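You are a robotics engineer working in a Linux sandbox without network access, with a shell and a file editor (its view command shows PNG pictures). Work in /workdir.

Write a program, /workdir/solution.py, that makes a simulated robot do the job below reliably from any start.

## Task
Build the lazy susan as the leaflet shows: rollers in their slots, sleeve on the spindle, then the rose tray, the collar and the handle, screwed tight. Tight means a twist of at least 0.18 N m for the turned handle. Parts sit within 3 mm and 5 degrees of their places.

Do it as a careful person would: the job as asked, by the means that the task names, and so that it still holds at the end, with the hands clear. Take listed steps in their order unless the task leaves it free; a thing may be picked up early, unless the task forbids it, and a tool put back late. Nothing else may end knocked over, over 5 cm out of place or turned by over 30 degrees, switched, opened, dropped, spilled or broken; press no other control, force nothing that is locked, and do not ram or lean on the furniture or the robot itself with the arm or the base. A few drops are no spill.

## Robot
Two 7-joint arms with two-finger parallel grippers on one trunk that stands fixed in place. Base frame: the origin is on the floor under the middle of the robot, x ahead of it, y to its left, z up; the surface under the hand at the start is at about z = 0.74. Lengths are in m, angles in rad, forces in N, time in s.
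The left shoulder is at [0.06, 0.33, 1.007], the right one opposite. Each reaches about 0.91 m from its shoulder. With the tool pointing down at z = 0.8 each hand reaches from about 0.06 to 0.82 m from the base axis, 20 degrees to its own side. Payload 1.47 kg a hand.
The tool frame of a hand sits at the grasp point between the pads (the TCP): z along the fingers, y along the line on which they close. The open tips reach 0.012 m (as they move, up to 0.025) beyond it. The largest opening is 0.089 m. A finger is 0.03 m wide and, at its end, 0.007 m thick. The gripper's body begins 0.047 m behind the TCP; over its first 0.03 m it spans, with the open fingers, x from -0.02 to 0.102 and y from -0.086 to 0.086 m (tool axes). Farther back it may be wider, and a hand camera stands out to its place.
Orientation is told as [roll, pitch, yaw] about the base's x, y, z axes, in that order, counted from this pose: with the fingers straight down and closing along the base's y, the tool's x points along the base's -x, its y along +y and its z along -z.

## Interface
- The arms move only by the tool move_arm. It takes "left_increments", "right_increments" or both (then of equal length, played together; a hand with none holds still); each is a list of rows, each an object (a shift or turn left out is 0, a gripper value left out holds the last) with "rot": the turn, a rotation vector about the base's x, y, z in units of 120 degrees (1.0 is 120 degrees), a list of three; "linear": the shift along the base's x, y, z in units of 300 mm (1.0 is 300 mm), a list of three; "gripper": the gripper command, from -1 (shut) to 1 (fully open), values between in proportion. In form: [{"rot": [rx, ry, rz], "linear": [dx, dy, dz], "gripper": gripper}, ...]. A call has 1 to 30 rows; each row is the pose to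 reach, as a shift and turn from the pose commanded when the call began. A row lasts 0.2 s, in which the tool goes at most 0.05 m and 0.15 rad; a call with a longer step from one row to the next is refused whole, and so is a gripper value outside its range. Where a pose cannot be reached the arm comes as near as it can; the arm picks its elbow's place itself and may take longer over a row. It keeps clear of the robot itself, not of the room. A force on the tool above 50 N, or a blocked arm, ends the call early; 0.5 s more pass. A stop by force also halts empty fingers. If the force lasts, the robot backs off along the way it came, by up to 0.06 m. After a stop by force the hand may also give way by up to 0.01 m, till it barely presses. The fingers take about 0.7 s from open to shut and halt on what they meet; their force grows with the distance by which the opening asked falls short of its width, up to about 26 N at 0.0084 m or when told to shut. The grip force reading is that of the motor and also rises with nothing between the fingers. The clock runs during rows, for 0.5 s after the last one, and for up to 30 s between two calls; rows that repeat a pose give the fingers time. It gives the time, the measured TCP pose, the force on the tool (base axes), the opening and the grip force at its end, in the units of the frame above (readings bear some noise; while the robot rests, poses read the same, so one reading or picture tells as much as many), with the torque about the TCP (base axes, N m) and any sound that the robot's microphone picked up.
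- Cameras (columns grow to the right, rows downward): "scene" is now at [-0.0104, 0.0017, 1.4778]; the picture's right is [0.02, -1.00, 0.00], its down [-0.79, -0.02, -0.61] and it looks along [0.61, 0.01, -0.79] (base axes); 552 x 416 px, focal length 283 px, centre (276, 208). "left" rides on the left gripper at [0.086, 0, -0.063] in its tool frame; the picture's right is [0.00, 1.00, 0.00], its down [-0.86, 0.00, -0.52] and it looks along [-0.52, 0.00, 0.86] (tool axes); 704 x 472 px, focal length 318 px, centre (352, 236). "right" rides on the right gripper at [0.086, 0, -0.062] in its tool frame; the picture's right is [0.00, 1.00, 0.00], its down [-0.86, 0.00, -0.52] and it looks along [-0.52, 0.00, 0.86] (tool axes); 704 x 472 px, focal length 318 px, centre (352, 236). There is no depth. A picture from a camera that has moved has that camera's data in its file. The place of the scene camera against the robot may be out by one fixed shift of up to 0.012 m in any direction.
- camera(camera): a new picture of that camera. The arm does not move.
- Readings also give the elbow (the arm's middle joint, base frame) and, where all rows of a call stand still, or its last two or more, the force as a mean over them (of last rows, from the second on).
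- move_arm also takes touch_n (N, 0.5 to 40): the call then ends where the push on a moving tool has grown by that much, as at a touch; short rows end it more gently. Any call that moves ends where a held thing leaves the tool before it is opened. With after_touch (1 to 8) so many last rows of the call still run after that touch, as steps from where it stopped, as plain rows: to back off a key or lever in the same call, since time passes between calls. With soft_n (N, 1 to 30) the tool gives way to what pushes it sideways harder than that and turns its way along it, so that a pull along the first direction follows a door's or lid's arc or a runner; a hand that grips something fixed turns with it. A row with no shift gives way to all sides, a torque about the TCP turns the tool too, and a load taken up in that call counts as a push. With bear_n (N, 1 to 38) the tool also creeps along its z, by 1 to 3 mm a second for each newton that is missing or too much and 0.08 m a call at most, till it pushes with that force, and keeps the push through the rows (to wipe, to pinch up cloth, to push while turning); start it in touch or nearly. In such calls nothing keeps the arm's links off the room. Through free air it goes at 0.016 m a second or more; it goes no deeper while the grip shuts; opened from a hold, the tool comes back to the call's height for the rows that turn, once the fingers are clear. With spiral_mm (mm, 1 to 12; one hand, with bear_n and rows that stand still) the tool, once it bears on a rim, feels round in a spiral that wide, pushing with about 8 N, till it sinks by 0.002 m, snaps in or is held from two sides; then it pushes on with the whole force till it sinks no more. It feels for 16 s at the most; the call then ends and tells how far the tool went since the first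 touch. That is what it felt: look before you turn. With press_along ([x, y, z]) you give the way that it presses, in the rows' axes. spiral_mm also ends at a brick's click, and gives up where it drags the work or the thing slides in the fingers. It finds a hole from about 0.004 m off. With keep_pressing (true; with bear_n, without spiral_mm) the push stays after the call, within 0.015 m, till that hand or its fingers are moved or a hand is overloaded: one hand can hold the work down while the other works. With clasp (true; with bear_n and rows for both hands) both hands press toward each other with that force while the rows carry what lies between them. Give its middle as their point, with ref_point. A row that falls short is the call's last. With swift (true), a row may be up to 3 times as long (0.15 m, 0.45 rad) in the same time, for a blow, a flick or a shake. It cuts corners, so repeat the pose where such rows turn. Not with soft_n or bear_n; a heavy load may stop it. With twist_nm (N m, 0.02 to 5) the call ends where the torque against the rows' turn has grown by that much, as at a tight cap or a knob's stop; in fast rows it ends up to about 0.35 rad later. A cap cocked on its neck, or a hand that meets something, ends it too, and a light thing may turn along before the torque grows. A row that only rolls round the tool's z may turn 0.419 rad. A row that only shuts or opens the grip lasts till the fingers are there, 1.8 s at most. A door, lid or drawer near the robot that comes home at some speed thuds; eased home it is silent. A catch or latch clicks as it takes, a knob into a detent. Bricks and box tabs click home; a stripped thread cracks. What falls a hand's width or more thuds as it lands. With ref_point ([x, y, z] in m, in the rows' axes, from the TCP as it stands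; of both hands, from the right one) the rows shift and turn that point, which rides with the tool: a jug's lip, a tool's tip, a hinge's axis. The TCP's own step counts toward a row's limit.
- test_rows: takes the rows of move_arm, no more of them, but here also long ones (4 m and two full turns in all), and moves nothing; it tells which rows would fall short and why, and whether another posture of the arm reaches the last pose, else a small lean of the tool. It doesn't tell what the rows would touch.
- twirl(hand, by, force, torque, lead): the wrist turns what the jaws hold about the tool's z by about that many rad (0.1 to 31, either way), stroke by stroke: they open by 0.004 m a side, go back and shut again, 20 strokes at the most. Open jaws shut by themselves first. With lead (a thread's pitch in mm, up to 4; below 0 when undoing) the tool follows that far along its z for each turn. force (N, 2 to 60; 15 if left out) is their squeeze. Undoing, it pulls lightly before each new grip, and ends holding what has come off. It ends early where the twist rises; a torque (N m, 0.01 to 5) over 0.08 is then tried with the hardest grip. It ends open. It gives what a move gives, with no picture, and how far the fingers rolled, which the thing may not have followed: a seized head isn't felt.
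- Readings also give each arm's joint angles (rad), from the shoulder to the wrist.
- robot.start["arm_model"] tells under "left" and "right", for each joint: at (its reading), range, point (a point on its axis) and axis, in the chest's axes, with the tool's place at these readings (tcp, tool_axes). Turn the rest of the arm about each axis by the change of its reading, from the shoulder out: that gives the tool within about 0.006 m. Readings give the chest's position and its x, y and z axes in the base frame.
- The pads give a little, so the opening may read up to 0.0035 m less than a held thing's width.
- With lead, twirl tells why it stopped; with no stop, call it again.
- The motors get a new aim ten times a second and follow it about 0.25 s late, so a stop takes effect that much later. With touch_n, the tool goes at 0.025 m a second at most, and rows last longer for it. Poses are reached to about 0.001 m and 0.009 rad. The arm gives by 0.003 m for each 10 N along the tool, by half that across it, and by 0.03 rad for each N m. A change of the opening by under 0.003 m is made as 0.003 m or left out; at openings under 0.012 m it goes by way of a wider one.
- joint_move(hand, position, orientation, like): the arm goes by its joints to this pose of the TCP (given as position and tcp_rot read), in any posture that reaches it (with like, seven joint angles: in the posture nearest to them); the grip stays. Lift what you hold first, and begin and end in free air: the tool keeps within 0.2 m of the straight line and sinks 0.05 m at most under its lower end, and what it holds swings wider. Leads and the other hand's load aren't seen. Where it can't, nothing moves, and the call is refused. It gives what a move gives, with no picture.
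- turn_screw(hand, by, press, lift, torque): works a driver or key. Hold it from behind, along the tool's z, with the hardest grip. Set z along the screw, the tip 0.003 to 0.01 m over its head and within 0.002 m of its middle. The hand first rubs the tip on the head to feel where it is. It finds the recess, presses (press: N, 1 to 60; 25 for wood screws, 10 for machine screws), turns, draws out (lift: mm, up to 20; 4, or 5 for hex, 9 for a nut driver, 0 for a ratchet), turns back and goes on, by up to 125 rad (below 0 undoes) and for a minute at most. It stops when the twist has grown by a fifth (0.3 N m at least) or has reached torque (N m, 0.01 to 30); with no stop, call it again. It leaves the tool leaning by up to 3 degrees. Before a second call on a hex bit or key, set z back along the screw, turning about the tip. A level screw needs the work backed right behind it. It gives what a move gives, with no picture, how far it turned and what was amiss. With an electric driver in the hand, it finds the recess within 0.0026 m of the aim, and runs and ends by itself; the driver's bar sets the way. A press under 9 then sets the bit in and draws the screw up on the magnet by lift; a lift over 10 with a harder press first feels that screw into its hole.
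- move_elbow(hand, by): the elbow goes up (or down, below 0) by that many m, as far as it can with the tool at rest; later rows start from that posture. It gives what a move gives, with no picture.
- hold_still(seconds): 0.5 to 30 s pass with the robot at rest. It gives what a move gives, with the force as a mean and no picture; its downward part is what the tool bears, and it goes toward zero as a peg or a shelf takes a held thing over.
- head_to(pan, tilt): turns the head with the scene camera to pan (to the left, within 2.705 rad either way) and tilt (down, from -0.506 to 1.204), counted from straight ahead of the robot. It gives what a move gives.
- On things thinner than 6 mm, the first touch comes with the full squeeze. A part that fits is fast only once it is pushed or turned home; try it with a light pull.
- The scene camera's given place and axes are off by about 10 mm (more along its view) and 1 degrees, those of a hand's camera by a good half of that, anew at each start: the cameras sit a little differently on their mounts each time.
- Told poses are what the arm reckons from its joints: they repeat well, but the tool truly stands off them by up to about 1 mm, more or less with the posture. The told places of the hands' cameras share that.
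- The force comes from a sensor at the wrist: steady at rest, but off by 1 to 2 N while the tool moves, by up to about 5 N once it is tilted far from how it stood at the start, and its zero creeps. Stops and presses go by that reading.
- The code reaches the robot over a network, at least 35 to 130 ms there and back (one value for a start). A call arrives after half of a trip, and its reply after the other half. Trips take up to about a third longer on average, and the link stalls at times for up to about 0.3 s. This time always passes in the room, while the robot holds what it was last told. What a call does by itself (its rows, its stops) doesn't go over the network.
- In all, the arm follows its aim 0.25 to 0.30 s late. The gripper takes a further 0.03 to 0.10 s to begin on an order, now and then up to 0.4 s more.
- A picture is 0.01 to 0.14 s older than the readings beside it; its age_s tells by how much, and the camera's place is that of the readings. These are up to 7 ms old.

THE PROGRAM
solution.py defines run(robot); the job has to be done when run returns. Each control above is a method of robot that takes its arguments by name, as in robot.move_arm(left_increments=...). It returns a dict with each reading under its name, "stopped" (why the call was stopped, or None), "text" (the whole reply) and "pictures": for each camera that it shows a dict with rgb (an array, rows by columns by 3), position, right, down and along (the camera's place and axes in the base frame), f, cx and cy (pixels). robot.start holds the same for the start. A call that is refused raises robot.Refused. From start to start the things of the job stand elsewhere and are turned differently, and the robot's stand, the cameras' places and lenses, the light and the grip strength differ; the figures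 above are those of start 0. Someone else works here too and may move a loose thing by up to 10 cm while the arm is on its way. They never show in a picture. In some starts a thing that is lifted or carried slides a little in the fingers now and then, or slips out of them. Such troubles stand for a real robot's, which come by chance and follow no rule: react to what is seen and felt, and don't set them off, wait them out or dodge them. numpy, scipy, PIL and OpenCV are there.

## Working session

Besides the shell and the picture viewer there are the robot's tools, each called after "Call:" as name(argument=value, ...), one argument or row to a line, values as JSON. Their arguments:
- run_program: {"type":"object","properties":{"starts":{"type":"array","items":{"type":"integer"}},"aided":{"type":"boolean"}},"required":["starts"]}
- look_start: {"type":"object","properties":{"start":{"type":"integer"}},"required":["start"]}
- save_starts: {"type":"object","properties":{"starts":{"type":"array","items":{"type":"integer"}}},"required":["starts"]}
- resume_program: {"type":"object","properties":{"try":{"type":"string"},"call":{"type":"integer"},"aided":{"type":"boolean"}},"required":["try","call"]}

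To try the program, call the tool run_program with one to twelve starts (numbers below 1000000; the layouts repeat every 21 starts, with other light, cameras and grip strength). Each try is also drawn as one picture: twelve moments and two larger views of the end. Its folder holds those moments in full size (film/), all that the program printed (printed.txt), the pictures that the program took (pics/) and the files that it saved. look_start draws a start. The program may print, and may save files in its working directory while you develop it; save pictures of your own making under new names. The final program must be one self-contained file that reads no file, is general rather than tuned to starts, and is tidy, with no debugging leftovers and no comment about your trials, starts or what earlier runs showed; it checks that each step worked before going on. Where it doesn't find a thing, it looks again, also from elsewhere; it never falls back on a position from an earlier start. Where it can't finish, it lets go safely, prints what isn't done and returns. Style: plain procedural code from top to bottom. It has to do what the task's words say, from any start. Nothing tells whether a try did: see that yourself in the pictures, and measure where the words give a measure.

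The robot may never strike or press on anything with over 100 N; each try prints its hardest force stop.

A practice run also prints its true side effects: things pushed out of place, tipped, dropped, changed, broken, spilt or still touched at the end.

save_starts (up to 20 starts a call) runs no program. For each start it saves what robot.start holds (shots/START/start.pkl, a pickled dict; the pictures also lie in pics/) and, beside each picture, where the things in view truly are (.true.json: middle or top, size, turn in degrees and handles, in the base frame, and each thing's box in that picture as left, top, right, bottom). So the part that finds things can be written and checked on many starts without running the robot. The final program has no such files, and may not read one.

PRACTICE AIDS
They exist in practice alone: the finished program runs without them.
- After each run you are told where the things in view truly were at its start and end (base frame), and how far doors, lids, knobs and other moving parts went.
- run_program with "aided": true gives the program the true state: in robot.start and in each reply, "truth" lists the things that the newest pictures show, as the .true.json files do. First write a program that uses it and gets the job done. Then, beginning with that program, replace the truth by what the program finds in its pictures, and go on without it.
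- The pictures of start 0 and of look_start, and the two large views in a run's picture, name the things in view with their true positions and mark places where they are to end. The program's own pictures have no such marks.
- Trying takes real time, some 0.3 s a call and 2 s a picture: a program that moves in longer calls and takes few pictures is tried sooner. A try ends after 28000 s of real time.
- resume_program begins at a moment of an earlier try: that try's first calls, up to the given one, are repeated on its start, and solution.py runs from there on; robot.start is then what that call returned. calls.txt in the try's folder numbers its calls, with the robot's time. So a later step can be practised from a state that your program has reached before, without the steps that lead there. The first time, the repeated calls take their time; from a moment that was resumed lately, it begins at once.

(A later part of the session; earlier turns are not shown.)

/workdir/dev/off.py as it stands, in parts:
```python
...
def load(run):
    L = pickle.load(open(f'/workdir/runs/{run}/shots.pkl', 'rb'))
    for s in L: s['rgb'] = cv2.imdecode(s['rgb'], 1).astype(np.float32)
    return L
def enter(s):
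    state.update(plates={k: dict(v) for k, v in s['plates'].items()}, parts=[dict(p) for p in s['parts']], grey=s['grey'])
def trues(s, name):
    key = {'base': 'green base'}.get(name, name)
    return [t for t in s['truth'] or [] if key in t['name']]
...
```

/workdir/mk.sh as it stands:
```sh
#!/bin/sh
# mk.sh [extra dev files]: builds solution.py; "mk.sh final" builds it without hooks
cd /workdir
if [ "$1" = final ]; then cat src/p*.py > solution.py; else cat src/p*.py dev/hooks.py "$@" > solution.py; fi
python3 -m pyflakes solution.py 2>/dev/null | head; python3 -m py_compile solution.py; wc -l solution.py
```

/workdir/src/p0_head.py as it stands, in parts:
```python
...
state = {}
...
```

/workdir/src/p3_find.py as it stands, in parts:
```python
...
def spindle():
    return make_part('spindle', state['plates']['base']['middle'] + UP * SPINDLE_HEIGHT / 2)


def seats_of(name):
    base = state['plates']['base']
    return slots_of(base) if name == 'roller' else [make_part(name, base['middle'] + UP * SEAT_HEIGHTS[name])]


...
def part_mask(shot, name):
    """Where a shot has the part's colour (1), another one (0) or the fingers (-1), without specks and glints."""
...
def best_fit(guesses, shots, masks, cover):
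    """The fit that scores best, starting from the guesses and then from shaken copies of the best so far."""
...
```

Call:
run_program(
  starts=[35,39,40],
  aided=true,
)

```text
start 35: the program ran to its end; ended at 746 s after 351 calls; force stops 0; side effects: none; picture: runs/020_start35/film.png
truly, at the start (base frame, m): round green base middle [0.574, 0.111, 0.794], turned 10.0 degrees; black roller middle [0.516, -0.038, 0.765], turned -179.0 degrees; black roller middle [0.581, -0.036, 0.765], turned -179.0 degrees; black roller middle [0.646, -0.035, 0.765], turned -179.0 degrees; brass sleeve middle [0.725, 0.053, 0.772], turned -60.0 degrees; rose tray middle [0.509, 0.462, 0.765], turned 3.0 degrees; brass collar middle [0.538, -0.09, 0.75], turned -44.0 degrees; turned handle middle [0.538, -0.237, 0.762], turned -164.0 degrees; lazy susan project board middle [0.596, 0.164, 0.754], turned -89.0 degrees
truly, at the end (base frame, m): rose tray middle [0.574, 0.11, 0.801], turned -24.0 degrees; brass collar middle [0.573, 0.11, 0.826], turned -64.0 degrees; turned handle middle [0.572, 0.11, 0.861], turned -118.0 degrees
The lazy susan is built, its handle tightened with 0.31 N m.

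start 39: the program ran to its end; ended at 847 s after 384 calls; force stops 0; side effects: none; picture: runs/020_start39/film.png
truly, at the start (base frame, m): round green base middle [0.709, 0.093, 0.794], turned -95.0 degrees; black roller middle [0.615, -0.095, 0.765], turned -180.0 degrees; black roller middle [0.68, -0.095, 0.765], turned -180.0 degrees; black roller middle [0.745, -0.095, 0.765], turned -180.0 degrees; brass sleeve middle [0.795, -0.174, 0.772], turned -143.0 degrees; rose tray middle [0.641, 0.394, 0.765], turned 7.0 degrees; brass collar middle [0.666, -0.154, 0.75], turned 48.0 degrees; turned handle middle [0.642, -0.256, 0.764], turned -64.0 degrees; lazy susan project board middle [0.7, 0.105, 0.754], turned -90.0 degrees
truly, at the end (base frame, m): rose tray middle [0.706, 0.091, 0.801], turned 2.0 degrees; brass collar middle [0.706, 0.092, 0.826], turned -16.0 degrees; turned handle middle [0.707, 0.092, 0.861], turned 141.0 degrees
The lazy susan is built, its handle tightened with 0.31 N m.

start 40: the program ran to its end; ended at 684 s after 308 calls; force stops 0; side effects: none; picture: runs/020_start40/film.png
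truly, at the start (base frame, m): round green base middle [0.629, 0.091, 0.794], turned 144.0 degrees; black roller middle [0.566, -0.082, 0.765], turned -180.0 degrees; black roller middle [0.631, -0.081, 0.765], turned -180.0 degrees; black roller middle [0.696, -0.081, 0.765], turned -180.0 degrees; brass sleeve middle [0.722, -0.236, 0.772], turned -135.0 degrees; rose tray middle [0.649, 0.377, 0.765], turned 90.0 degrees; brass collar middle [0.625, -0.138, 0.75], turned -6.0 degrees; turned handle middle [0.626, -0.231, 0.777], turned 90.0 degrees; lazy susan project board middle [0.65, 0.119, 0.754], turned -90.0 degrees
truly, at the end (base frame, m): rose tray middle [0.627, 0.092, 0.801], turned 65.0 degrees; brass collar middle [0.627, 0.092, 0.826], turned -37.0 degrees; turned handle middle [0.628, 0.092, 0.861], turned -107.0 degrees
The lazy susan is built, its handle tightened with 0.30 N m.
```

```bash
cd /workdir; ./mk.sh final; cmp solution.py solution_019.py && echo restored; ./chk runs/020*; for s in 39 40; do echo "=== $s"; awk '/^PLAN.*collar/{f=1} f' runs/020_start$s/log.txt | awk '/^PLAN.*handle/{exit} 1' | cut -c1-230; done
```

```text
1568 solution.py
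restored
== runs/020_start35 The lazy susan is built, its handle tightened with 0.31 N m.
SEARCH sleeve [ 0.5553 -0.1561  0.746 ]
SEARCH collar [0.5724 0.1101 0.8243]
    . 268 move_ r t464 [459.  -76.3 869.5]   STOP stopped in row 16 (right hand): the held thing left the tool
  PUT DOWN HERE call 268
  TIGHT 0.31 [0.05, 0.17, 0.31]
== runs/020_start39 The lazy susan is built, its handle tightened with 0.31 N m.
  PICK FAILED
  TIGHT 0.31 [0.21, 0.12, 0.32]
== runs/020_start40 The lazy susan is built, its handle tightened with 0.30 N m.
  TIGHT 0.3 [-0.04, 0.0, 0.29]
=== 39
PLAN call 217 collar [ 664.8 -153.8  750. ] az-30 tilt0.0 q0.74 o1.93 v2.0 -> ('left', 'collar [-10.2   0.   21.9] az0 tilt150.0 q0.00 o0.00', 'cost1.25', 'tilt30')
    . 218 joint l t384 [ 663.9 -152.   928.7] F [1.0, -0.9, -0.3] T [0.1, 0.13, -0.06] w 0.0883 J [ 0.6  0.9  0.1 -1. ] E0.19   
    . 219 move_ l t385 [ 664.7 -151.8  874.6] F [0.9, -0.6, -0.1] T [0.07, 0.12, -0.05] w 0.0883 J [ 0.5  1.   0.1 -1. ] E0.19   
    . 220 move_ l t386 [ 664.7 -151.7  874.4] F [0.9, -0.6, -0.3] T [0.07, 0.11, -0.05] w 0.0484 J [ 0.5  1.   0.1 -1. ] E0.19   
    . 221 move_ l t389 [ 664.6 -151.9  824. ] F [1.0, -0.7, -0.4] T [0.08, 0.12, -0.05] w 0.0484 J [ 0.6  1.   0.1 -1.1] E0.18 {'touch_n': 6}  
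    . pic 36 left call 223
  refit collar [ 664.8 -153.8  750. ] az-30 tilt0.0 q0.74 o1.93 v2.0 -> collar [ 665.3 -154.1  750. ] az73 tilt0.0 q0.95 o1.93 v2.0  TRUE [666, -154, 750] y48 t0
    . 224 move_ l t392 [ 664.8 -151.9  798.9] F [0.9, -1.0, 0.0] T [0.13, 0.11, -0.06] w 0.0484 J [ 0.6  1.1  0.1 -1.1] E0.18 {'touch_n': 4}  
    . 225 move_ l t394 [ 664.9 -152.1  774. ] F [1.0, -0.8, -0.3] T [0.08, 0.13, -0.06] w 0.0484 J [ 0.6  1.1  0.1 -1.1] E0.18 {'touch_n': 4}  
    . 226 move_ l t395 [ 665.  -152.   774.1] F [1.1, -0.6, -0.3] T [0.05, 0.13, -0.07] w 0.0 J [ 0.6  1.1  0.1 -1.1] E0.18   
    . 227 move_ l t397 [ 665.  -152.   773.9] F [1.3, -0.8, -0.2] T [0.09, 0.17, -0.08] w 0.0476 J [ 0.6  1.1  0.1 -1.1] E0.18   
    . 228 move_ l t398 [ 664.9 -151.9  874.2] F [1.2, -0.5, -0.6] T [0.03, 0.16, -0.08] w 0.0476 J [ 0.6  1.   0.1 -1.1] E0.18   
  PICK FAILED
    . 229 move_ l t401 [ 664.9 -151.9  963.1] F [1.1, -0.4, -0.3] T [0.04, 0.14, -0.08] w 0.0476 J [ 0.6  0.9  0.1 -1. ] E0.19   
    . 230 joint l t404 [ 240.5  330.2 1050.2] F [0.7, -0.7, -0.1] T [0.11, 0.1, 0.02] w 0.0476 J [-0.  -1.1  0.  -0. ] E0.33   
    . 231 joint r t407 [ 717.3 -183.5  931.2] F [-0.2, 0.1, 0.0] T [-0.02, -0.03, 0.0] w 0.0316 J [0.2 0.8 0.  0.7] E-0.28   
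    . 232 move_ r t409 [ 718.1 -184.1  897.9] F [-0.2, 0.0, 0.2] T [0.0, -0.04, 0.0] w 0.0316 J [0.2 0.8 0.  0.7] E-0.28   
    . 233 move_ r t411 [ 717.2 -184.3  896.4] F [-0.3, 0.0, -0.1] T [-0.02, -0.05, -0.01] w 0.0888 J [0.2 0.8 0.  0.7] E-0.28   
    . pic 37 right call 235
    . 236 joint r t415 [ 694.9 -100.8  896.2] F [-0.2, -0.3, 0.2] T [0.04, -0.03, 0.0] w 0.0888 J [ 0.3  0.8  0.  -0.7] E-0.25   
    . pic 38 right call 238
  found collar pic 38 ['collar [ 696.9 -225.9  750. ] az170 tilt0.0 q0.64 o1.87 v2.0']  TRUE [698, -226, 750] y44 t0
  found handle pic 38 ['handle [ 647.7 -253.8  765.9] az114 tilt82.2 q0.96 o1.55 v2.0']  TRUE [648, -254, 764] y2 t83
PLAN call 238 collar [ 696.9 -225.9  750. ] az170 tilt0.0 q0.64 o1.87 v2.0 -> ('right', 'collar [-10.2   0.   21.9] az0 tilt150.0 q0.00 o0.00', 'cost1.25', 'tilt30')
    . 239 joint r t423 [ 696.2 -228.2  929.6] F [-1.4, -0.3, -1.0] T [0.07, -0.22, -0.05] w 0.0888 J [ 0.   0.5  0.  -1.5] E-0.33   
    . 240 move_ r t424 [ 695.8 -227.9  874.3] F [-1.6, -0.1, -0.7] T [0.03, -0.25, -0.08] w 0.0888 J [ 0.   0.5  0.  -1.5] E-0.33   
    . 241 move_ r t425 [ 695.7 -227.9  874.7] F [-1.4, -0.2, -1.0] T [0.05, -0.22, -0.06] w 0.0484 J [ 0.   0.5  0.  -1.5] E-0.33   
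    . 242 move_ r t428 [ 695.7 -228.   824. ] F [-1.5, -0.1, -0.7] T [0.03, -0.23, -0.06] w 0.0484 J [-0.   0.6  0.1 -1.6] E-0.33 {'touch_n': 6}  
    . pic 39 right call 244
  refit collar [ 696.9 -225.9  750. ] az170 tilt0.0 q0.64 o1.87 v2.0 -> collar [ 697.8 -226.5  750. ] az-123 tilt0.0 q0.99 o1.87 v2.0  TRUE [698, -226, 750] y44 t0
    . 245 move_ r t431 [ 696.9 -228.2  799. ] F [-1.3, -0.3, -1.0] T [0.06, -0.2, -0.04] w 0.0484 J [-0.   0.7  0.1 -1.6] E-0.33 {'touch_n': 4}  
    . 246 move_ r t433 [ 697.  -228.9  773.9] F [-1.5, -0.2, -0.9] T [0.04, -0.22, -0.06] w 0.0484 J [-0.   0.7  0.1 -1.7] E-0.33 {'touch_n': 4}  
    . 247 move_ r t434 [ 697.5 -228.6  775.5] F [-2.2, -1.1, 2.0] T [0.04, -0.2, -0.05] w 0.0336 J [-0.   0.7  0.1 -1.7] E-0.33   
    . 248 move_ r t436 [ 696.7 -228.1  798.8] F [-1.4, -0.1, -1.5] T [0.04, -0.21, -0.06] w 0.0336 J [-0.   0.7  0.1 -1.6] E-0.33   
  picked
  convey [706.  92. 888.]
    . 249 move_ r t441 [705.4  77.5 885.7] F [-0.5, -1.6, -1.6] T [0.2, -0.12, 0.13] w 0.0336 J [ 0.9  0.9 -0.5  0.4] E-0.14   
    . 250 move_ r t442 [704.9  92.9 887.6] F [-0.8, -1.6, -1.6] T [0.21, -0.14, 0.15] w 0.0336 J [ 1.   0.9 -0.5  0.5] E-0.13   
    . 251 move_ r t443 [705.   92.7 887.6] F [-0.5, -1.8, -1.6] T [0.22, -0.12, 0.15] w 0.0336 J [ 1.   0.9 -0.5  0.5] E-0.13 {'touch_n': 6}  
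    . pic 40 right call 253
  refit collar [707.   92.9 863.5] az18 tilt0.1 q0.00 o0.00 -> collar [707.9  92.9 862.3] az177 tilt0.2 q0.72 o0.00  TRUE [709, 93, 862] y-16 t0
  hold pic 40 collar [-10.2   0.   21.9] az0 tilt150.0 q0.00 o0.00 -> collar [-10.1   0.   23.4] az0 tilt150.0 q0.84 o0.00 world collar [707.9  92.9 862.3] az18 tilt0.1 q0.84 o0.00  TRUE [709, 93, 862] y-16 t0
  base base [707.9  92.6 768.5] 115.1 q0.96  TRUE [709, 93, 794] y-95 t0
  work_in collar [707.9  92.6 824. ] az0 tilt0.0 q0.00 o0.00 drop None tcp [704.9  92.4 849.4] tilt30
    . 254 move_ r t446 [704.7  92.1 873.2] F [-0.3, -1.8, -1.4] T [0.22, -0.08, 0.15] w 0.0336 J [ 1.   0.9 -0.5  0.5] E-0.13 {'touch_n': 4}  
    . 255 move_ r t449 [705.2  92.5 850.9] F [0.0, -1.6, 1.0] T [0.21, -0.12, 0.15] w 0.0336 J [ 1.   1.  -0.5  0.5] E-0.13 {'touch_n': 4}  
  in
    . 256 move_ r t450 [704.6  92.6 849.7] F [-0.4, -1.8, -0.9] T [0.22, -0.1, 0.15] w 0.0476 J [ 1.   1.  -0.5  0.5] E-0.13   
    . 257 move_ r t451 [704.6  92.  889.3] F [-0.4, -1.9, -1.6] T [0.23, -0.15, 0.15] w 0.0476 J [ 1.   0.9 -0.5  0.5] E-0.13   
    . 258 move_ r t452 [704.3  91.1 963.7] F [-0.3, -1.9, -1.4] T [0.25, -0.13, 0.16] w 0.0476 J [ 1.   0.9 -0.6  0.5] E-0.14   
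    . 259 joint r t455 [663.6  44.9 948.5] F [0.0, -1.2, -0.4] T [0.15, -0.01, 0.06] w 0.0476 J [ 0.6  0.7 -0.   2.4] E-0.19   
    . 260 move_ r t456 [663.6  44.9 948.3] F [-0.1, -1.3, -0.5] T [0.17, -0.02, 0.06] w 0.0888 J [ 0.6  0.7 -0.   2.4] E-0.19   
    . pic 41 right call 262
    . 263 joint r t463 [644.7 111.4 948.3] F [-0.7, -0.4, -0.8] T [0.06, -0.13, 0.0] w 0.0888 J [ 0.6  0.7 -0.  -1.6] E-0.19   
    . pic 42 right call 265
  found tray pic 42 ['tray [708.4  92.3 801.9] az30 tilt0.3 q0.74 o1.52 v2.0']  TRUE [708, 93, 801] y2 t0
  refit spindle [708.4  92.3 804. ] az0 tilt0.0 q0.00 o0.00 -> spindle [708.3  92.5 804. ] az117 tilt0.0 q0.64 o0.00  TRUE 
  base base [708.3  92.5 768.5] 115.1 q0.96  TRUE [709, 93, 794] y-95 t0
  found collar pic 42 ['collar [708.5  92.9 826.5] az92 tilt0.0 q0.78 o1.24 v2.0']  TRUE [708, 93, 826] y-16 t0
PLAN call 265 collar [708.5  92.9 826.5] az92 tilt0.0 q0.78 o1.24 v2.0 -> ('left', 'collar [10.   0.  20.9] az0 tilt180.0 q0.00 o0.00', 'cost0.30', 'tilt0')
    . 266 joint r t474 [ 239.7 -380.  1049.6] F [-0.2, -0.1, 0.0] T [0.01, -0.03, 0.01] w 0.0888 J [-0.3 -1.  -0.  -0.3] E-0.27   
    . 267 joint l t478 [698.6  96.6 949. ] F [0.5, -0.8, 0.0] T [0.13, 0.07, 0.01] w 0.0476 J [0.3 0.8 0.  0. ] E0.24   
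    . 268 move_ l t481 [699.2  96.5 898.1] F [0.2, -0.4, 0.3] T [0.08, 0.02, 0.01] w 0.0476 J [0.3 0.8 0.  0. ] E0.24 {'touch_n': 6}  
    . pic 43 left call 270
  refit collar [708.5  92.9 826.5] az92 tilt0.0 q0.78 o1.24 v2.0 -> collar [709.7  92.5 826.5] az87 tilt0.0 q0.49 o1.24 v2.0  TRUE [708, 93, 826] y-16 t0
    . 271 move_ l t484 [699.7  96.5 872.9] F [0.8, -0.4, 0.2] T [0.06, 0.12, 0.01] w 0.0476 J [0.3 0.9 0.  0. ] E0.24 {'touch_n': 4}  
    . 272 move_ l t486 [699.8  96.4 847. ] F [0.6, -0.4, 0.0] T [0.07, 0.08, 0.01] w 0.0476 J [0.3 0.9 0.  0. ] E0.24 {'touch_n': 4}  
    . 273 move_ l t487 [699.9  95.8 848.3] F [0.8, -0.2, 0.3] T [0.07, 0.12, 0.01] w 0.034 J [0.3 0.9 0.  0. ] E0.24   
    . 274 move_ l t489 [699.9  95.9 872.6] F [0.5, -0.4, -0.6] T [0.07, 0.09, 0.02] w 0.034 J [0.3 0.9 0.  0. ] E0.24   
  picked
  convey [699.  96. 884.]
    . 275 move_ l t491 [698.9  95.7 887.9] F [0.8, -0.4, -0.5] T [0.06, 0.13, 0.01] w 0.034 J [0.3 0.8 0.  0. ] E0.24   
    . 276 move_ l t492 [699.   95.8 884.2] F [0.4, -0.4, -0.2] T [0.08, 0.07, 0.01] w 0.034 J [0.3 0.9 0.  0. ] E0.24 {'touch_n': 6}  
    . pic 44 left call 278
  refit collar [708.4  92.3 863.5] az-11 tilt0.2 q0.00 o0.00 -> collar [708.3  92.3 862.9] az157 tilt0.5 q0.42 o0.00  TRUE [708, 93, 862] y-18 t0
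  hold pic 44 collar [10.   0.  20.9] az0 tilt180.0 q0.00 o0.00 -> collar [ 8.4 -0.  23.8] az173 tilt180.0 q0.71 o0.00 world collar [707.   92.8 860.7] az-11 tilt0.2 q0.71 o0.00  TRUE [708, 93, 862] y-18 t0
  base base [708.3  92.5 768.5] 115.1 q0.96  TRUE [709, 93, 794] y-95 t0
  convey [700.  95. 887.]
    . 279 move_ l t494 [700.1  95.8 887.3] F [0.4, -0.1, -0.4] T [0.03, 0.06, 0.01] w 0.034 J [0.3 0.9 0.  0. ] E0.24   
    . 280 move_ l t495 [700.   95.7 887.1] F [0.4, -0.1, -0.4] T [0.03, 0.06, 0.01] w 0.034 J [0.3 0.9 0.  0. ] E0.24 {'touch_n': 6}  
    . pic 45 left call 282
  refit collar [707.9  92.8 863.3] az-8 tilt0.2 q0.71 o0.00 -> collar [707.8  92.8 863. ] az151 tilt0.2 q0.65 o0.00  TRUE [709, 93, 865] y-18 t0
  hold pic 45 collar [ 8.4 -0.  23.8] az173 tilt180.0 q0.71 o0.00 -> collar [ 8.4 -0.  24.1] az134 tilt180.0 q0.77 o0.00 world collar [707.8  92.8 863. ] az-8 tilt0.2 q0.77 o0.00  TRUE [709, 93, 865] y-18 t0
  base base [708.3  92.5 768.5] 115.1 q0.96  TRUE [709, 93, 794] y-95 t0
  work_in collar [708.3  92.5 824. ] az0 tilt0.0 q0.00 o0.00 drop None tcp [700.4  95.3 848.1] tilt0
    . 283 move_ l t498 [700.6  95.1 871.3] F [0.6, -0.2, -0.6] T [0.04, 0.08, 0.01] w 0.034 J [0.3 0.9 0.  0. ] E0.24 {'touch_n': 4}  
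    . 284 move_ l t500 [700.4  95.5 866.8] F [0.2, -0.2, -0.8] T [0.08, 0.08, 0.01] w 0.034 J [0.3 0.9 0.  0. ] E0.24 {'touch_n': 4} STOP stopped in row 5 (left hand): the force on the tool changed by as much as was asked; the com
    . 285 move_ l t518 [698.5  94.7 845.6] F [1.9, -1.9, 7.8] T [0.03, -0.02, 0.0] w 0.0336 J [0.3 0.9 0.  0. ] E0.25 {'bear_n': 8, 'spiral_mm': 3, 'press_along': [0, 0, -1]}  
    . 286 move_ l t519 [698.5  94.9 845.6] F [2.7, -2.6, 5.4] T [0.0, -0.07, 0.01] w 0.0336 J [0.3 0.9 0.  0. ] E0.25 {'touch_n': 4}  
  in
    . 287 move_ l t520 [698.4  94.8 845.5] F [0.4, -0.5, 0.1] T [0.07, 0.05, 0.01] w 0.048 J [0.3 0.9 0.  0. ] E0.25   
    . 288 move_ l t522 [695.6  97.4 879.6] F [0.4, -0.7, 0.1] T [0.1, 0.06, 0.01] w 0.048 J [0.3 0.8 0.  0. ] E0.25   
    . 289 move_ l t523 [695.5  97.2 930.6] F [0.9, -0.9, 0.3] T [0.14, 0.13, 0.02] w 0.048 J [0.3 0.8 0.  0. ] E0.25   
    . 290 joint l t526 [655.7  62.5 950.4] F [0.4, -0.4, 0.1] T [0.07, 0.07, 0.02] w 0.048 J [ 0.4  0.7  0.  -2.2] E0.24   
    . 291 move_ l t528 [655.8  62.5 950.3] F [0.2, -0.5, 0.1] T [0.08, 0.03, 0.02] w 0.0888 J [ 0.4  0.7  0.  -2.2] E0.24   
    . pic 46 left call 293
    . 294 joint l t535 [677.8 144.8 950.3] F [0.6, -0.7, 0.2] T [0.11, 0.1, 0.02] w 0.0888 J [ 0.3  0.6 -0.   2.4] E0.27   
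    . pic 47 left call 296
  found tray pic 47 ['tray [706.3  91.  799.2] az81 tilt0.2 q0.79 o1.53 v2.0']  TRUE [708, 91, 801] y2 t0
  refit spindle [706.3  91.  804. ] az0 tilt0.0 q0.00 o0.00 -> spindle [706.8  91.1 804. ] az22 tilt0.0 q0.87 o0.00  TRUE 
  base base [706.8  91.1 768.5] 115.1 q0.96  TRUE [708, 91, 794] y-95 t0
  found collar pic 47 ['collar [706.1  91.4 823.9] az133 tilt0.0 q0.65 o1.24 v2.0']  TRUE [707, 91, 826] y-15 t0
    . 297 joint l t547 [ 239.5  329.9 1049.3] F [0.3, -0.6, -0.1] T [0.09, 0.04, 0.02] w 0.0888 J [-0.  -1.1  0.   0. ] E0.33   
    . 298 joint r t550 [ 625.7 -198.   896.9] F [-0.4, 0.1, 0.2] T [-0.02, -0.07, 0.01] w 0.0888 J [ 0.2  0.4  0.  -1.6] E-0.29   
    . pic 48 right call 300
    . 301 joint r t553 [ 700.9 -241.8  896.3] F [-0.3, -0.1, 0.0] T [0.0, -0.05, 0.0] w 0.0888 J [ 0.1  0.7 -0.  -0.1] E-0.30   
    . pic 49 right call 303
  found handle pic 49 ['handle [ 647.7 -254.2  765.1] az114 tilt82.7 q0.92 o1.63 v2.0']  TRUE [648, -254, 764] y2 t83
=== 40
PLAN call 197 collar [ 625.3 -138.4  750. ] az-73 tilt0.0 q0.72 o1.83 v2.0 -> ('right', 'collar [10.   0.  20.9] az0 tilt180.0 q0.00 o0.00', 'cost0.30', 'tilt0')
    . 198 joint l t352 [ 240.   330.3 1050.1] F [0.2, -0.1, 0.0] T [0.02, 0.04, 0.0] w 0.0883 J [-0.  -1.1 -0.   0. ] E0.33   
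    . 199 joint r t355 [ 621.9 -147.5  896.2] F [-0.7, 0.4, -0.2] T [-0.07, -0.1, 0.0] w 0.0888 J [ 0.3  0.5  0.  -0.8] E-0.28   
    . 200 move_ r t357 [ 621.7 -147.8  871.2] F [-0.3, 0.5, -0.2] T [-0.08, -0.03, 0.0] w 0.0888 J [ 0.3  0.5  0.  -0.8] E-0.28   
    . 201 move_ r t358 [ 621.7 -147.6  871.3] F [-0.3, 0.5, 0.0] T [-0.08, -0.04, 0.0] w 0.0483 J [ 0.3  0.5  0.  -0.8] E-0.28   
    . 202 move_ r t361 [ 621.8 -147.7  821.1] F [-0.5, 0.3, 0.0] T [-0.06, -0.08, 0.0] w 0.0483 J [ 0.3  0.6  0.  -0.8] E-0.27 {'touch_n': 6}  
    . pic 35 right call 204
  refit collar [ 625.3 -138.4  750. ] az-73 tilt0.0 q0.72 o1.83 v2.0 -> collar [ 624.7 -138.1  750. ] az-111 tilt0.0 q0.98 o1.83 v2.0  TRUE [625, -138, 750] y-6 t0
    . 205 move_ r t364 [ 620.9 -147.   795.9] F [-0.3, 0.4, -0.1] T [-0.07, -0.04, 0.0] w 0.0483 J [ 0.3  0.6  0.  -0.8] E-0.27 {'touch_n': 4}  
    . 206 move_ r t366 [ 621.1 -146.9  770.6] F [-0.5, 0.3, -0.4] T [-0.04, -0.07, 0.0] w 0.0483 J [ 0.3  0.6  0.  -0.8] E-0.26 {'touch_n': 4}  
    . 207 move_ r t367 [ 621.2 -146.8  771.8] F [-0.2, 0.5, 0.1] T [-0.08, -0.06, 0.0] w 0.0332 J [ 0.3  0.6  0.  -0.8] E-0.26   
    . 208 move_ r t368 [ 620.9 -147.   796. ] F [-0.4, 0.2, -0.7] T [-0.04, -0.05, 0.0] w 0.0332 J [ 0.3  0.6  0.  -0.8] E-0.27   
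  picked
  convey [618.  86. 887.]
    . 209 move_ r t372 [618.4  86.5 886.9] F [-0.6, 0.5, -0.9] T [-0.07, -0.07, -0.01] w 0.0332 J [ 0.6  1.  -0.   0. ] E-0.17   
    . 210 move_ r t373 [618.4  86.3 887.4] F [-0.4, 0.5, -0.6] T [-0.08, -0.05, 0.0] w 0.0332 J [ 0.6  0.9 -0.   0. ] E-0.17 {'touch_n': 6}  
    . pic 36 right call 212
  refit collar [626.6  92.1 866.5] az-126 tilt0.2 q0.00 o0.00 -> collar [626.5  92.  866.5] az-141 tilt1.0 q0.62 o0.00  TRUE [627, 91, 866] y-38 t0
  hold pic 36 collar [10.   0.  20.9] az0 tilt180.0 q0.00 o0.00 -> collar [10.   0.  20.6] az180 tilt178.0 q0.82 o0.00 world collar [626.6  92.1 866.8] az-143 tilt2.2 q0.82 o0.00  TRUE [627, 91, 866] y-38 t0
  base base [626.   91.9 770.9] 114.0 q0.95  TRUE [627, 91, 794] y144 t0
  work_in collar [626.   91.9 826.4] az0 tilt0.0 q0.00 o0.00 drop None tcp [618.4  86.6 847.4] tilt2
    . 213 move_ r t375 [619.1  86.4 872.1] F [0.4, 0.4, -0.7] T [-0.07, 0.07, 0.0] w 0.0332 J [ 0.6  1.  -0.   0. ] E-0.16 {'touch_n': 4}  
    . 214 move_ r t378 [618.7  86.7 848.1] F [-0.1, 0.4, 0.0] T [-0.04, -0.03, 0.0] w 0.0332 J [ 0.6  1.  -0.   0. ] E-0.16 {'touch_n': 4}  
  in
    . 215 move_ r t379 [618.7  86.7 848.1] F [-0.4, 0.5, -0.1] T [-0.08, -0.07, 0.01] w 0.0483 J [ 0.6  1.  -0.   0. ] E-0.16   
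    . 216 move_ r t381 [618.5  86.4 886.4] F [0.0, 0.4, -0.8] T [-0.08, 0.01, 0.0] w 0.0483 J [ 0.6  1.  -0.   0. ] E-0.16   
    . 217 move_ r t382 [602.4  74.8 931.1] F [-0.1, 0.4, 0.2] T [-0.06, -0.01, 0.0] w 0.0483 J [ 0.6  0.9 -0.   0. ] E-0.17   
    . 218 joint r t386 [565.8  92.2 953.4] F [-0.5, 0.4, -0.1] T [-0.06, -0.07, -0.01] w 0.0483 J [ 0.7  0.7  0.  -2.4] E-0.18   
    . 219 move_ r t387 [565.8  92.2 953.4] F [-0.4, 0.3, -0.2] T [-0.05, -0.06, 0.0] w 0.0883 J [ 0.7  0.7  0.  -2.4] E-0.18   
    . pic 37 right call 221
    . 222 joint r t394 [611.4  28.3 951.1] F [-0.8, 0.6, 1.0] T [-0.09, -0.07, -0.04] w 0.0883 J [ 0.6  0.4 -0.   1.8] E-0.23   
    . pic 38 right call 224
  found tray pic 38 ['tray [627.7  92.8 802. ] az167 tilt0.2 q0.81 o1.57 v2.0']  TRUE [628, 92, 801] y65 t0
  refit spindle [627.7  92.8 806.4] az0 tilt0.0 q0.00 o0.00 -> spindle [626.9  92.3 806.4] az-139 tilt0.0 q0.79 o0.00  TRUE 
  base base [626.9  92.3 770.9] 114.0 q0.95  TRUE [627, 91, 794] y144 t0
  found collar pic 38 ['collar [626.2  91.8 826.9] az-172 tilt0.0 q0.77 o1.31 v2.0']  TRUE [627, 91, 826] y-38 t0
    . 225 joint r t403 [ 583.2 -274.5  903.7] F [0.1, 0.3, -0.1] T [-0.03, 0.04, 0.01] w 0.0883 J [ 0.1  0.2 -0.   2.5] E-0.32   
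    . pic 39 right call 227
    . 228 joint r t407 [ 669.2 -274.1  904.1] F [-0.4, 0.2, -0.4] T [-0.03, -0.06, -0.01] w 0.0883 J [0.1 0.5 0.  0.9] E-0.31   
    . pic 40 right call 230
  found handle pic 40 ['handle [ 626.7 -230.4  777. ] az-70 tilt0.0 q0.69 o1.85 v2.0']  TRUE [626, -231, 777] y90 t0
```

```bash
cd /workdir; python3 - <<'E'
import glob, re, json, numpy as np, math
seat={'sleeve':795.75,'tray':801,'collar':825.5,'handle':860.5}
D={k:[] for k in seat}; S={k:[] for k in seat}; B=[]
for f in sorted(glob.glob('runs/01[5-8]*/log.txt')+glob.glob('runs/020*/log.txt')):
    base=None
    for l in open(f):
        m=re.match(r'(?:  base|find_plate base) base \[([^\]]*)\]',l)
        if m: base=np.array(m[1].split(),float); B.append(base[2])
        m=re.match(r"  found (\w+) pic \d+ \['\w+ \[([^\]]*)\].*? o([\d.]+).*TRUE \[([^\]]*)\] y\S+ t(\d+)",l)
        if m and m[1] in seat and base is not None:
            t=np.array(m[4].split(','),float); p=np.array(m[2].split(),float)
            if abs(t[2]-seat[m[1]])<0.8 and int(m[5])<2 and np.linalg.norm(t[:2]-base[:2])<8:
                D[m[1]].append((p[2]-seat[m[1]], p[2]-seat[m[1]]-(base[2]-770), np.linalg.norm(p[:2]-base[:2]))); S[m[1]].append(float(m[3]))
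print('base z',np.percentile(B,[0,5,50,95,100]))
for k,v in D.items():
    v=np.array(v); print(k,len(v),'vs nominal',np.percentile(v[:,0],[0,5,50,95,100]).round(1),'vs measured base',np.percentile(v[:,1],[0,5,50,95,100]).round(1),'xy',np.percentile(v[:,2],[50,95,100]).round(1),'score',np.percentile(S[k],[0,5,50]).round(2))
for f in sorted(glob.glob('runs/019_start40/pics/*.json')):
    n=int(f.split('/')[-1][:3])
    if n in (91,157,242,272,304,338,441,477):
        j=json.load(open(f)); print(n,(1000*(np.array(j['position'])+0.24*(math.cos(.116)*np.array(j['along'])+math.sin(.116)*np.array(j['down'])))).round(0))
E
awk '/twirl/{n++} n>=3' runs/020_start40/log.txt | head -14 | cut -c1-200; for f in runs/01[678]*/log.txt runs/020*/log.txt; do awk '/ twirl /{n=0} /^    \. [0-9]+ move_/{n++} /TIGHT/{printf "%d ", n-1}' $f; done
```

```text
base z [767.7 768.6 769.6 770.4 771.1]
sleeve 49 vs nominal [-2.2 -1.3 -0.   1.3  2. ] vs measured base [-0.5 -0.2  0.5  1.1  1.5] xy [0.4 0.8 0.9] score [0.   0.   1.68]
tray 230 vs nominal [-4.7 -2.1 -0.5  0.3  1. ] vs measured base [-4.2 -2.2 -0.1  0.4  2.4] xy [0.8 2.3 7.7] score [0.69 0.74 1.61]
collar 50 vs nominal [-23.2  -1.6  -0.2   1.    1.4] vs measured base [-22.   -1.6   0.2   1.    2.5] xy [  0.6   1.1 250.4] score [0.   0.   1.28]
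handle 48 vs nominal [-1.7 -0.7  0.8  1.7  1.8] vs measured base [-1.6 -0.9  1.1  1.9  2.5] xy [0.9 1.6 2.6] score [0.   0.   1.54]
91 [629.  93. 773.]
157 [629.  92. 771.]
242 [631.  92. 796.]
272 [624.  98. 799.]
304 [623.  98. 824.]
338 [626. 104. 823.]
441 [623. 104. 858.]
477 [624. 105. 860.]
    . 280 twirl l t623 [626.5  92.9 891.3] F [0.2, 0.4, -0.4] T [-0.05, 0.03, 0.0] w 0.0575 J [-0.   0.6  0.5 -2.2] E0.30 {'by': 13.0, 'force': 15, 'torque': 0.07, 'lead': 1.25}  ['fingers rolled: 13.
    . 281 move_ l t628 [626.4  92.8 891.4] F [0.1, 0.2, -0.5] T [-0.03, 0.02, 0.0] w 0.0575 J [0.4 0.6 0.  0.5] E0.26   
    . 282 move_ l t630 [626.3  92.8 891.7] F [0.0, 0.3, -0.4] T [-0.04, 0.0, 0.0] w 0.0575 J [ 0.5  0.6 -0.1  1.2] E0.25   
    . 283 twirl l t646 [626.7  92.5 891.3] F [-0.1, 0.4, -0.1] T [-0.04, -0.02, -0.01] w 0.0581 J [ 0.2  0.6  0.3 -0.7] E0.28 {'by': 13.0, 'force': 15, 'torque': 0.07, 'lead': 1.25} STOP the twist at 
    . 284 move_ l t650 [627.3  92.8 891.3] F [0.1, 0.4, -0.5] T [-0.03, 0.02, -0.01] w 0.0581 J [ 0.5  0.5 -0.1  1.3] E0.24   
    . 286 move_ l t652 [626.9  92.8 891.7] F [-0.7, 1.0, 0.4] T [-0.03, 0.03, 0.0] w 0.0392 J [ 0.5  0.5 -0.1  1.3] E0.24   
    . 287 move_ l t653 [626.9  92.8 891.7] F [0.0, 0.5, -0.4] T [-0.03, -0.01, 0.13] w 0.0392 J [ 0.5  0.5 -0.1  1.3] E0.24   
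    . 288 move_ l t654 [626.9  92.8 891.6] F [-0.6, 0.7, 1.6] T [-0.03, 0.02, 0.13] w 0.0392 J [ 0.5  0.5 -0.1  1.2] E0.24   
    . 289 move_ l t655 [626.9  92.8 891.6] F [-0.4, 0.3, 2.0] T [-0.01, 0.01, 0.14] w 0.0392 J [ 0.5  0.5 -0.1  1.2] E0.25   
    . 290 move_ l t656 [626.9  92.9 891.6] F [-0.6, 0.1, 2.2] T [0.0, -0.02, 0.17] w 0.0392 J [ 0.5  0.5 -0.1  1.2] E0.25   
    . 291 move_ l t656 [626.9  92.9 891.6] F [-0.6, 0.2, 2.3] T [-0.02, -0.02, 0.17] w 0.0392 J [ 0.5  0.5 -0.1  1.2] E0.25   
    . 292 move_ l t657 [626.9  92.9 891.6] F [-0.6, 0.2, 2.2] T [-0.01, -0.01, 0.19] w 0.0392 J [ 0.5  0.5 -0.1  1.2] E0.25   
    . 293 move_ l t658 [626.9  92.9 891.6] F [-0.4, 0.3, 2.2] T [-0.04, 0.01, 0.2] w 0.0392 J [ 0.5  0.5 -0.1  1.2] E0.25   
    . 294 move_ l t659 [626.9  92.9 891.6] F [-0.3, 0.5, 2.2] T [-0.04, 0.02, 0.22] w 0.0392 J [ 0.5  0.5 -0.1  1.1] E0.25   
14 10 10 13 11 8 11 9 13 14 11 10 14 13 12 12 14 9 11 14 8 12 11 15 10 14 11 12 15 16 10 14 10 14 5 11 12 
```

```bash
cd /workdir; cat dev/off.py | head -60; cat > dev/t13.py <<'E'
# the seated collar's fit with and without the collar there
exec(open('/workdir/dev/off.py').read())
import re
from multiprocessing import Pool
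def one(run):
    L=load(run); out=[]; seen=set()
    for line in open(f'/workdir/runs/{run}/log.txt'):
        m=re.match(r'  found tray pic (\d+).*TRUE \[\d+, \d+, 801\]',line)
        if not m or m[1] in seen: continue
        seen.add(m[1]); k=int(m[1]); shots=L[k-1:k+1]; enter(L[k])
        if L[k+1:]: state['plates']=L[k+1]['plates']; state['parts']=L[k+1]['parts']
        if any(abs(t['centre'][2]-0.865)<0.01 for t in trues(L[k],'handle')): continue
        there=any(abs(t['centre'][2]-0.826)<0.002 for t in trues(L[k],'collar'))
        others=[p for p in state['parts'] if p['name']!='collar']
        masks=[part_mask(s,'collar') for s in shots]
        fit=best_fit([seats_of('collar')[0]],shots,masks,[spindle(),*others])
        out.append((there,run,k,round(fit['quality'],2),round(fit['score'],2)))
    return out
with Pool(2) as p: R=sum(p.map(one,[r.split('/')[-1] for r in sys.argv[1:]]),[])
for there in (True,False):
    print(there,sorted([(float(r[4]),float(r[3]),r[1],r[2]) for r in R if r[0]==there],reverse=not there)[:8], sum(r[0]==there for r in R))
E
OMP_NUM_THREADS=1 timeout 560 python3 dev/t13.py runs/016* runs/018* runs/020*
```

```text
import pickle, json, sys, time, glob, types
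from PIL import Image
for f in sorted(glob.glob('/workdir/src/p*.py')): exec(compile(open(f).read(), f, 'exec'))
np.set_printoptions(precision=4, suppress=True, linewidth=200)
state.update(solids={}, mounts={}, grey={}, plates={}, parts=[], aims={}, taken=[], dice=np.random.default_rng(0))
MOUNTS = pickle.load(open('/workdir/dev/mounts.pkl', 'rb'))
STARTS = [1, 4, 6, 8, 13, 14, 16, 19]
def shots_of(n):
    L = pickle.load(open(f'/workdir/runs/005_start{n}/log.pkl', 'rb')); out = []
    for p in L:
        axes = Rotation.from_matrix(np.c_[p['right'], p['down'], p['along']]).as_matrix()
        s = dict(camera=p['cam'], rgb=p['rgb'].astype(np.float32), f=p['f'], centre=np.array([351.5, 235.5]), pose=(p['pose'][0], axes @ CAMERA_AXES.T), opening=p['opening'], tag=p['tag'], truth=p['truth'])
        out.append(mounted(s, MOUNTS[n, p['cam']]))
    return out
def truth(L, name):
    return [t for p in L for t in p['truth'] or [] if name in t['name']][0]
def sheet(ims, cols, out):
    ims = list(ims) + [np.zeros_like(ims[0])] * (-len(ims) % cols)
    Image.fromarray(np.vstack([np.hstack(ims[i:i + cols]) for i in range(0, len(ims), cols)])).save(out)
def overlay(part, s, px=350, cover=(), grow=1.3):
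    plate = 'angle' in part
    O = plate_outline(part) if plate else part_outline(part, s['eye'])
    full = project(s, O[0]); O = visible(s, O, cover) if plate else clear_outline(s, part, cover)
    uv = project(s, O[0]); c = project(s, part['middle']); h = min(abs(full - c).max() * grow, 380); k = px / 2 / h
    im = cv2.warpAffine(s['rgb'].astype(np.uint8), np.array([[k, 0, px / 2 - k * c[0]], [0, k, px / 2 - k * c[1]]]), (px, px), flags=cv2.INTER_CUBIC)
    for u in (uv - c) * k + px / 2: cv2.circle(im, tuple(np.round(u).astype(int).tolist()), 1, (0, 255, 255), -1)
    cv2.putText(im, '%.2f' % part.get('quality', 0), (4, 16), 0, 0.55, (255, 255, 0), 1)
    return im
def tell(p):
    if p is None: return None
    if 'angle' in p: return '%s %s %.1f q%.2f' % (p['name'], (p['middle'] * 1000).round(1), math.degrees(p['angle']), p.get('quality', 0))
    a = p['axis']
    return '%s %s az%.0f tilt%.1f q%.2f o%.2f' % (p['name'], (p['middle'] * 1000).round(1), math.degrees(math.atan2(a[1], a[0])), math.degrees(math.acos(np.clip(a[2], -1, 1))), p.get('quality', 0), p.get('overlap', 0))
def load(run):
    L = pickle.load(open(f'/workdir/runs/{run}/shots.pkl', 'rb'))
    for s in L: s['rgb'] = cv2.imdecode(s['rgb'], 1).astype(np.float32)
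    return L
def enter(s):
    state.update(plates={k: dict(v) for k, v in s['plates'].items()}, parts=[dict(p) for p in s['parts']], grey=s['grey'])
def trues(s, name):
    key = {'base': 'green base'}.get(name, name)
    return [t for t in s['truth'] or [] if key in t['name']]
def crop(s, centre, half, px=350, gain=1.0, marks=()):
    c = project(s, np.array(centre, float)); h = half * s['f'] / ((np.array(centre) - s['eye']) @ s['axes'][:, 2]); k = px / 2 / h
    im = cv2.warpAffine(np.clip(255 * (s['rgb'] / 255) ** (1 / gain), 0, 255).astype(np.uint8), np.array([[k, 0, px / 2 - k * c[0]], [0, k, px / 2 - k * c[1]]]), (px, px), flags=cv2.INTER_CUBIC)
    for pts, col in marks:
        for u in (project(s, pts) - c) * k + px / 2: cv2.circle(im, tuple(np.round(u).astype(int).tolist()), 1, col, -1)
    return im
True [(1.18, 0.5, '016_start17', 40), (1.2, 0.5299999713897705, '020_start35', 43), (1.22, 0.5400000214576721, '020_start35', 39), (1.22, 0.550000011920929, '020_start39', 42), (1.22, 0.5799999833106995, '018_start22', 45), (1.23, 0.6000000238418579, '016_start9', 40), (1.25, 0.5699999928474426, '016_start1', 50), (1.26, 0.6100000143051147, '020_start39', 47)] 30
False [(0.9, 0.800000011920929, '016_start14', 37), (0.81, 0.6700000166893005, '016_start10', 32), (0.78, 0.6800000071525574, '018_start28', 44), (0.74, 0.5600000023841858, '018_start32', 40), (0.73, 0.5799999833106995, '016_start20', 38), (0.71, 0.5899999737739563, '016_start19', 34), (0.7, 0.550000011920929, '016_start3', 37), (0.69, 0.5600000023841858, '018_start30', 34)] 27
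```

```bash
cd /workdir; for f in runs/01[4568]*/log.txt runs/020*/log.txt; do awk -v f=$(dirname $f | cut -c6-) '/^PLAN/{p=$4; h=$0; sub(/.*-> /,"",h); gsub(/ q0.00 o0.00/,"",h)} /^  picked/{w=last} /^    \. [0-9]+ move_/{last=$0; sub(/.* w /,"",last); last=substr(last,1,6)} /PUT DOWN/{print f, p, h, "w0", w, "w", last}' $f; done; echo; cat runs/01[4568]*/log.txt runs/020*/log.txt | awk '/^PLAN/{p=$4} /^  picked/{n[p]++} END{for(k in n) print k,n[k]}'; grep -A22 "^PLAN call 260" runs/018_start25/log.txt | cut -c1-190
```

```text
016_start14 collar ('left', 'collar [-10.    0.   20.9] az0 tilt180.0', 'cost0.30', 'tilt0') w0 0.0341 w 0.0 J 
016_start3 sleeve ('left', 'sleeve [ 3.1  0.  25.6] az180 tilt165.0', 'cost0.16', 'tilt15') w0 0.0115 w 0.0115
018_start24 handle ('right', 'handle [ 0.8  0.  26.1] az0 tilt135.0', 'cost1.02', 'tilt40') w0 0.0396 w 0.0 J 
018_start26 collar ('left', 'collar [ 0.   0.  20.9] az0 tilt180.0', 'cost0.00', 'tilt0') w0 0.0331 w 0.0 J 
018_start26 handle ('right', 'handle [ 0.8  0.  20.1] az0 tilt135.0', 'cost0.77', 'tilt37') w0 0.0397 w 0.0 J 
020_start35 handle ('right', 'handle [-9.2  0.  20.1] az0 tilt135.0', 'cost0.47', 'tilt32') w0 0.0386 w 0.0 J 

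roller 126
handle 86
collar 55
tray 43
sleeve 43
PLAN call 260 handle [387.6 -88.6 771. ] az104 tilt0.0 q0.90 o1.69 v2.0 -> ('left', 'handle [ 0.   0.  23.9] az0 tilt180.0 q0.00 o0.00', 'cost0.00', 'tilt0')
    . 261 joint r t454 [ 239.9 -380.2 1050.4] F [-0.1, 0.1, 0.1] T [-0.01, -0.01, 0.0] w 0.0884 J [-0.3 -1.  -0.  -0.3] E-0.27   
    . 262 joint l t456 [387.1 -88.8 895.6] F [0.4, 0.1, 0.4] T [-0.02, 0.06, 0.0] w 0.0887 J [0.9 0.3 0.  1.3] E0.23   
    . 263 move_ l t457 [388.1 -88.5 894.1] F [0.4, 0.1, 0.1] T [-0.02, 0.07, 0.0] w 0.0887 J [0.9 0.3 0.  1.3] E0.23   
    . 264 move_ l t458 [388.1 -88.5 895.4] F [0.3, 0.0, -0.1] T [0.0, 0.04, -0.01] w 0.0527 J [0.9 0.3 0.  1.3] E0.23   
    . 265 move_ l t460 [387.5 -88.5 844.8] F [0.0, 0.1, 0.3] T [-0.03, 0.0, -0.01] w 0.0527 J [0.9 0.4 0.  1.3] E0.21 {'touch_n': 6}  
    . pic 45 left call 267
  refit handle [387.6 -88.6 771. ] az104 tilt0.0 q0.90 o1.69 v2.0 -> handle [387.5 -88.  771. ] az-51 tilt0.0 q0.08 o1.69 v2.0  TRUE [355, -41, 768] y1 t132
  LAST LOOK FAILED
    . 268 move_ l t463 [387.1 -88.3 944.8] F [0.0, 0.2, 0.2] T [-0.03, -0.01, -0.01] w 0.0527 J [0.9 0.2 0.  1.3] E0.24   
  PICK FAILED
    . 269 joint l t464 [430.1 -45.2 930. ] F [0.2, 0.6, 0.0] T [-0.1, 0.02, 0.0] w 0.0527 J [ 0.8  0.2 -0.   1.6] E0.24   
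    . 270 move_ l t465 [430.9 -46.4 898.6] F [0.2, 0.1, 0.3] T [-0.03, 0.02, -0.02] w 0.0527 J [ 0.8  0.3 -0.   1.6] E0.24   
    . 271 move_ l t466 [430.4 -45.3 898. ] F [0.1, 0.0, 0.3] T [0.0, 0.01, -0.01] w 0.0887 J [ 0.8  0.3 -0.   1.6] E0.24   
    . pic 46 left call 273
    . 274 joint l t470 [ 430.9 -131.8  897.8] F [-0.4, 0.3, -0.4] T [-0.05, -0.04, -0.01] w 0.0887 J [0.9 0.5 0.  0.1] E0.19   
    . pic 47 left call 276
  found handle pic 47 ['handle [355.2 -39.5 767.4] az-51 tilt131.9 q0.89 o1.58 v2.0']  TRUE [355, -41, 768] y1 t132
PLAN call 276 handle [355.2 -39.5 767.4] az-51 tilt131.9 q0.89 o1.58 v2.0 -> ('right', 'handle [13.   0.  16.9] az180 tilt90.0 q0.00 o0.00', 'cost1.19', 'tilt42')
    . 277 joint l t477 [ 239.9  330.  1049.4] F [0.0, 0.0, 0.3] T [0.01, 0.0, 0.0] w 0.0887 J [ 0.  -1.1  0.   0. ] E0.33   
    . 278 joint r t480 [368.9 -54.6 959.9] F [-1.3, 0.0, -1.6] T [0.11, -0.04, -0.08] w 0.0884 J [ 0.3  0.   0.  -2.2] E-0.31   
    . 279 move_ r t482 [370.1 -54.3 871.5] F [-0.8, 0.5, -0.6] T [-0.02, -0.06, -0.02] w 0.0887 J [ 0.3  0.2  0.1 -2.3] E-0.29   
    . 280 move_ r t483 [369.9 -54.5 871.2] F [-1.0, 0.4, -1.2] T [0.04, -0.04, -0.04] w 0.0527 J [ 0.3  0.2  0.1 -2.3] E-0.29   
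```

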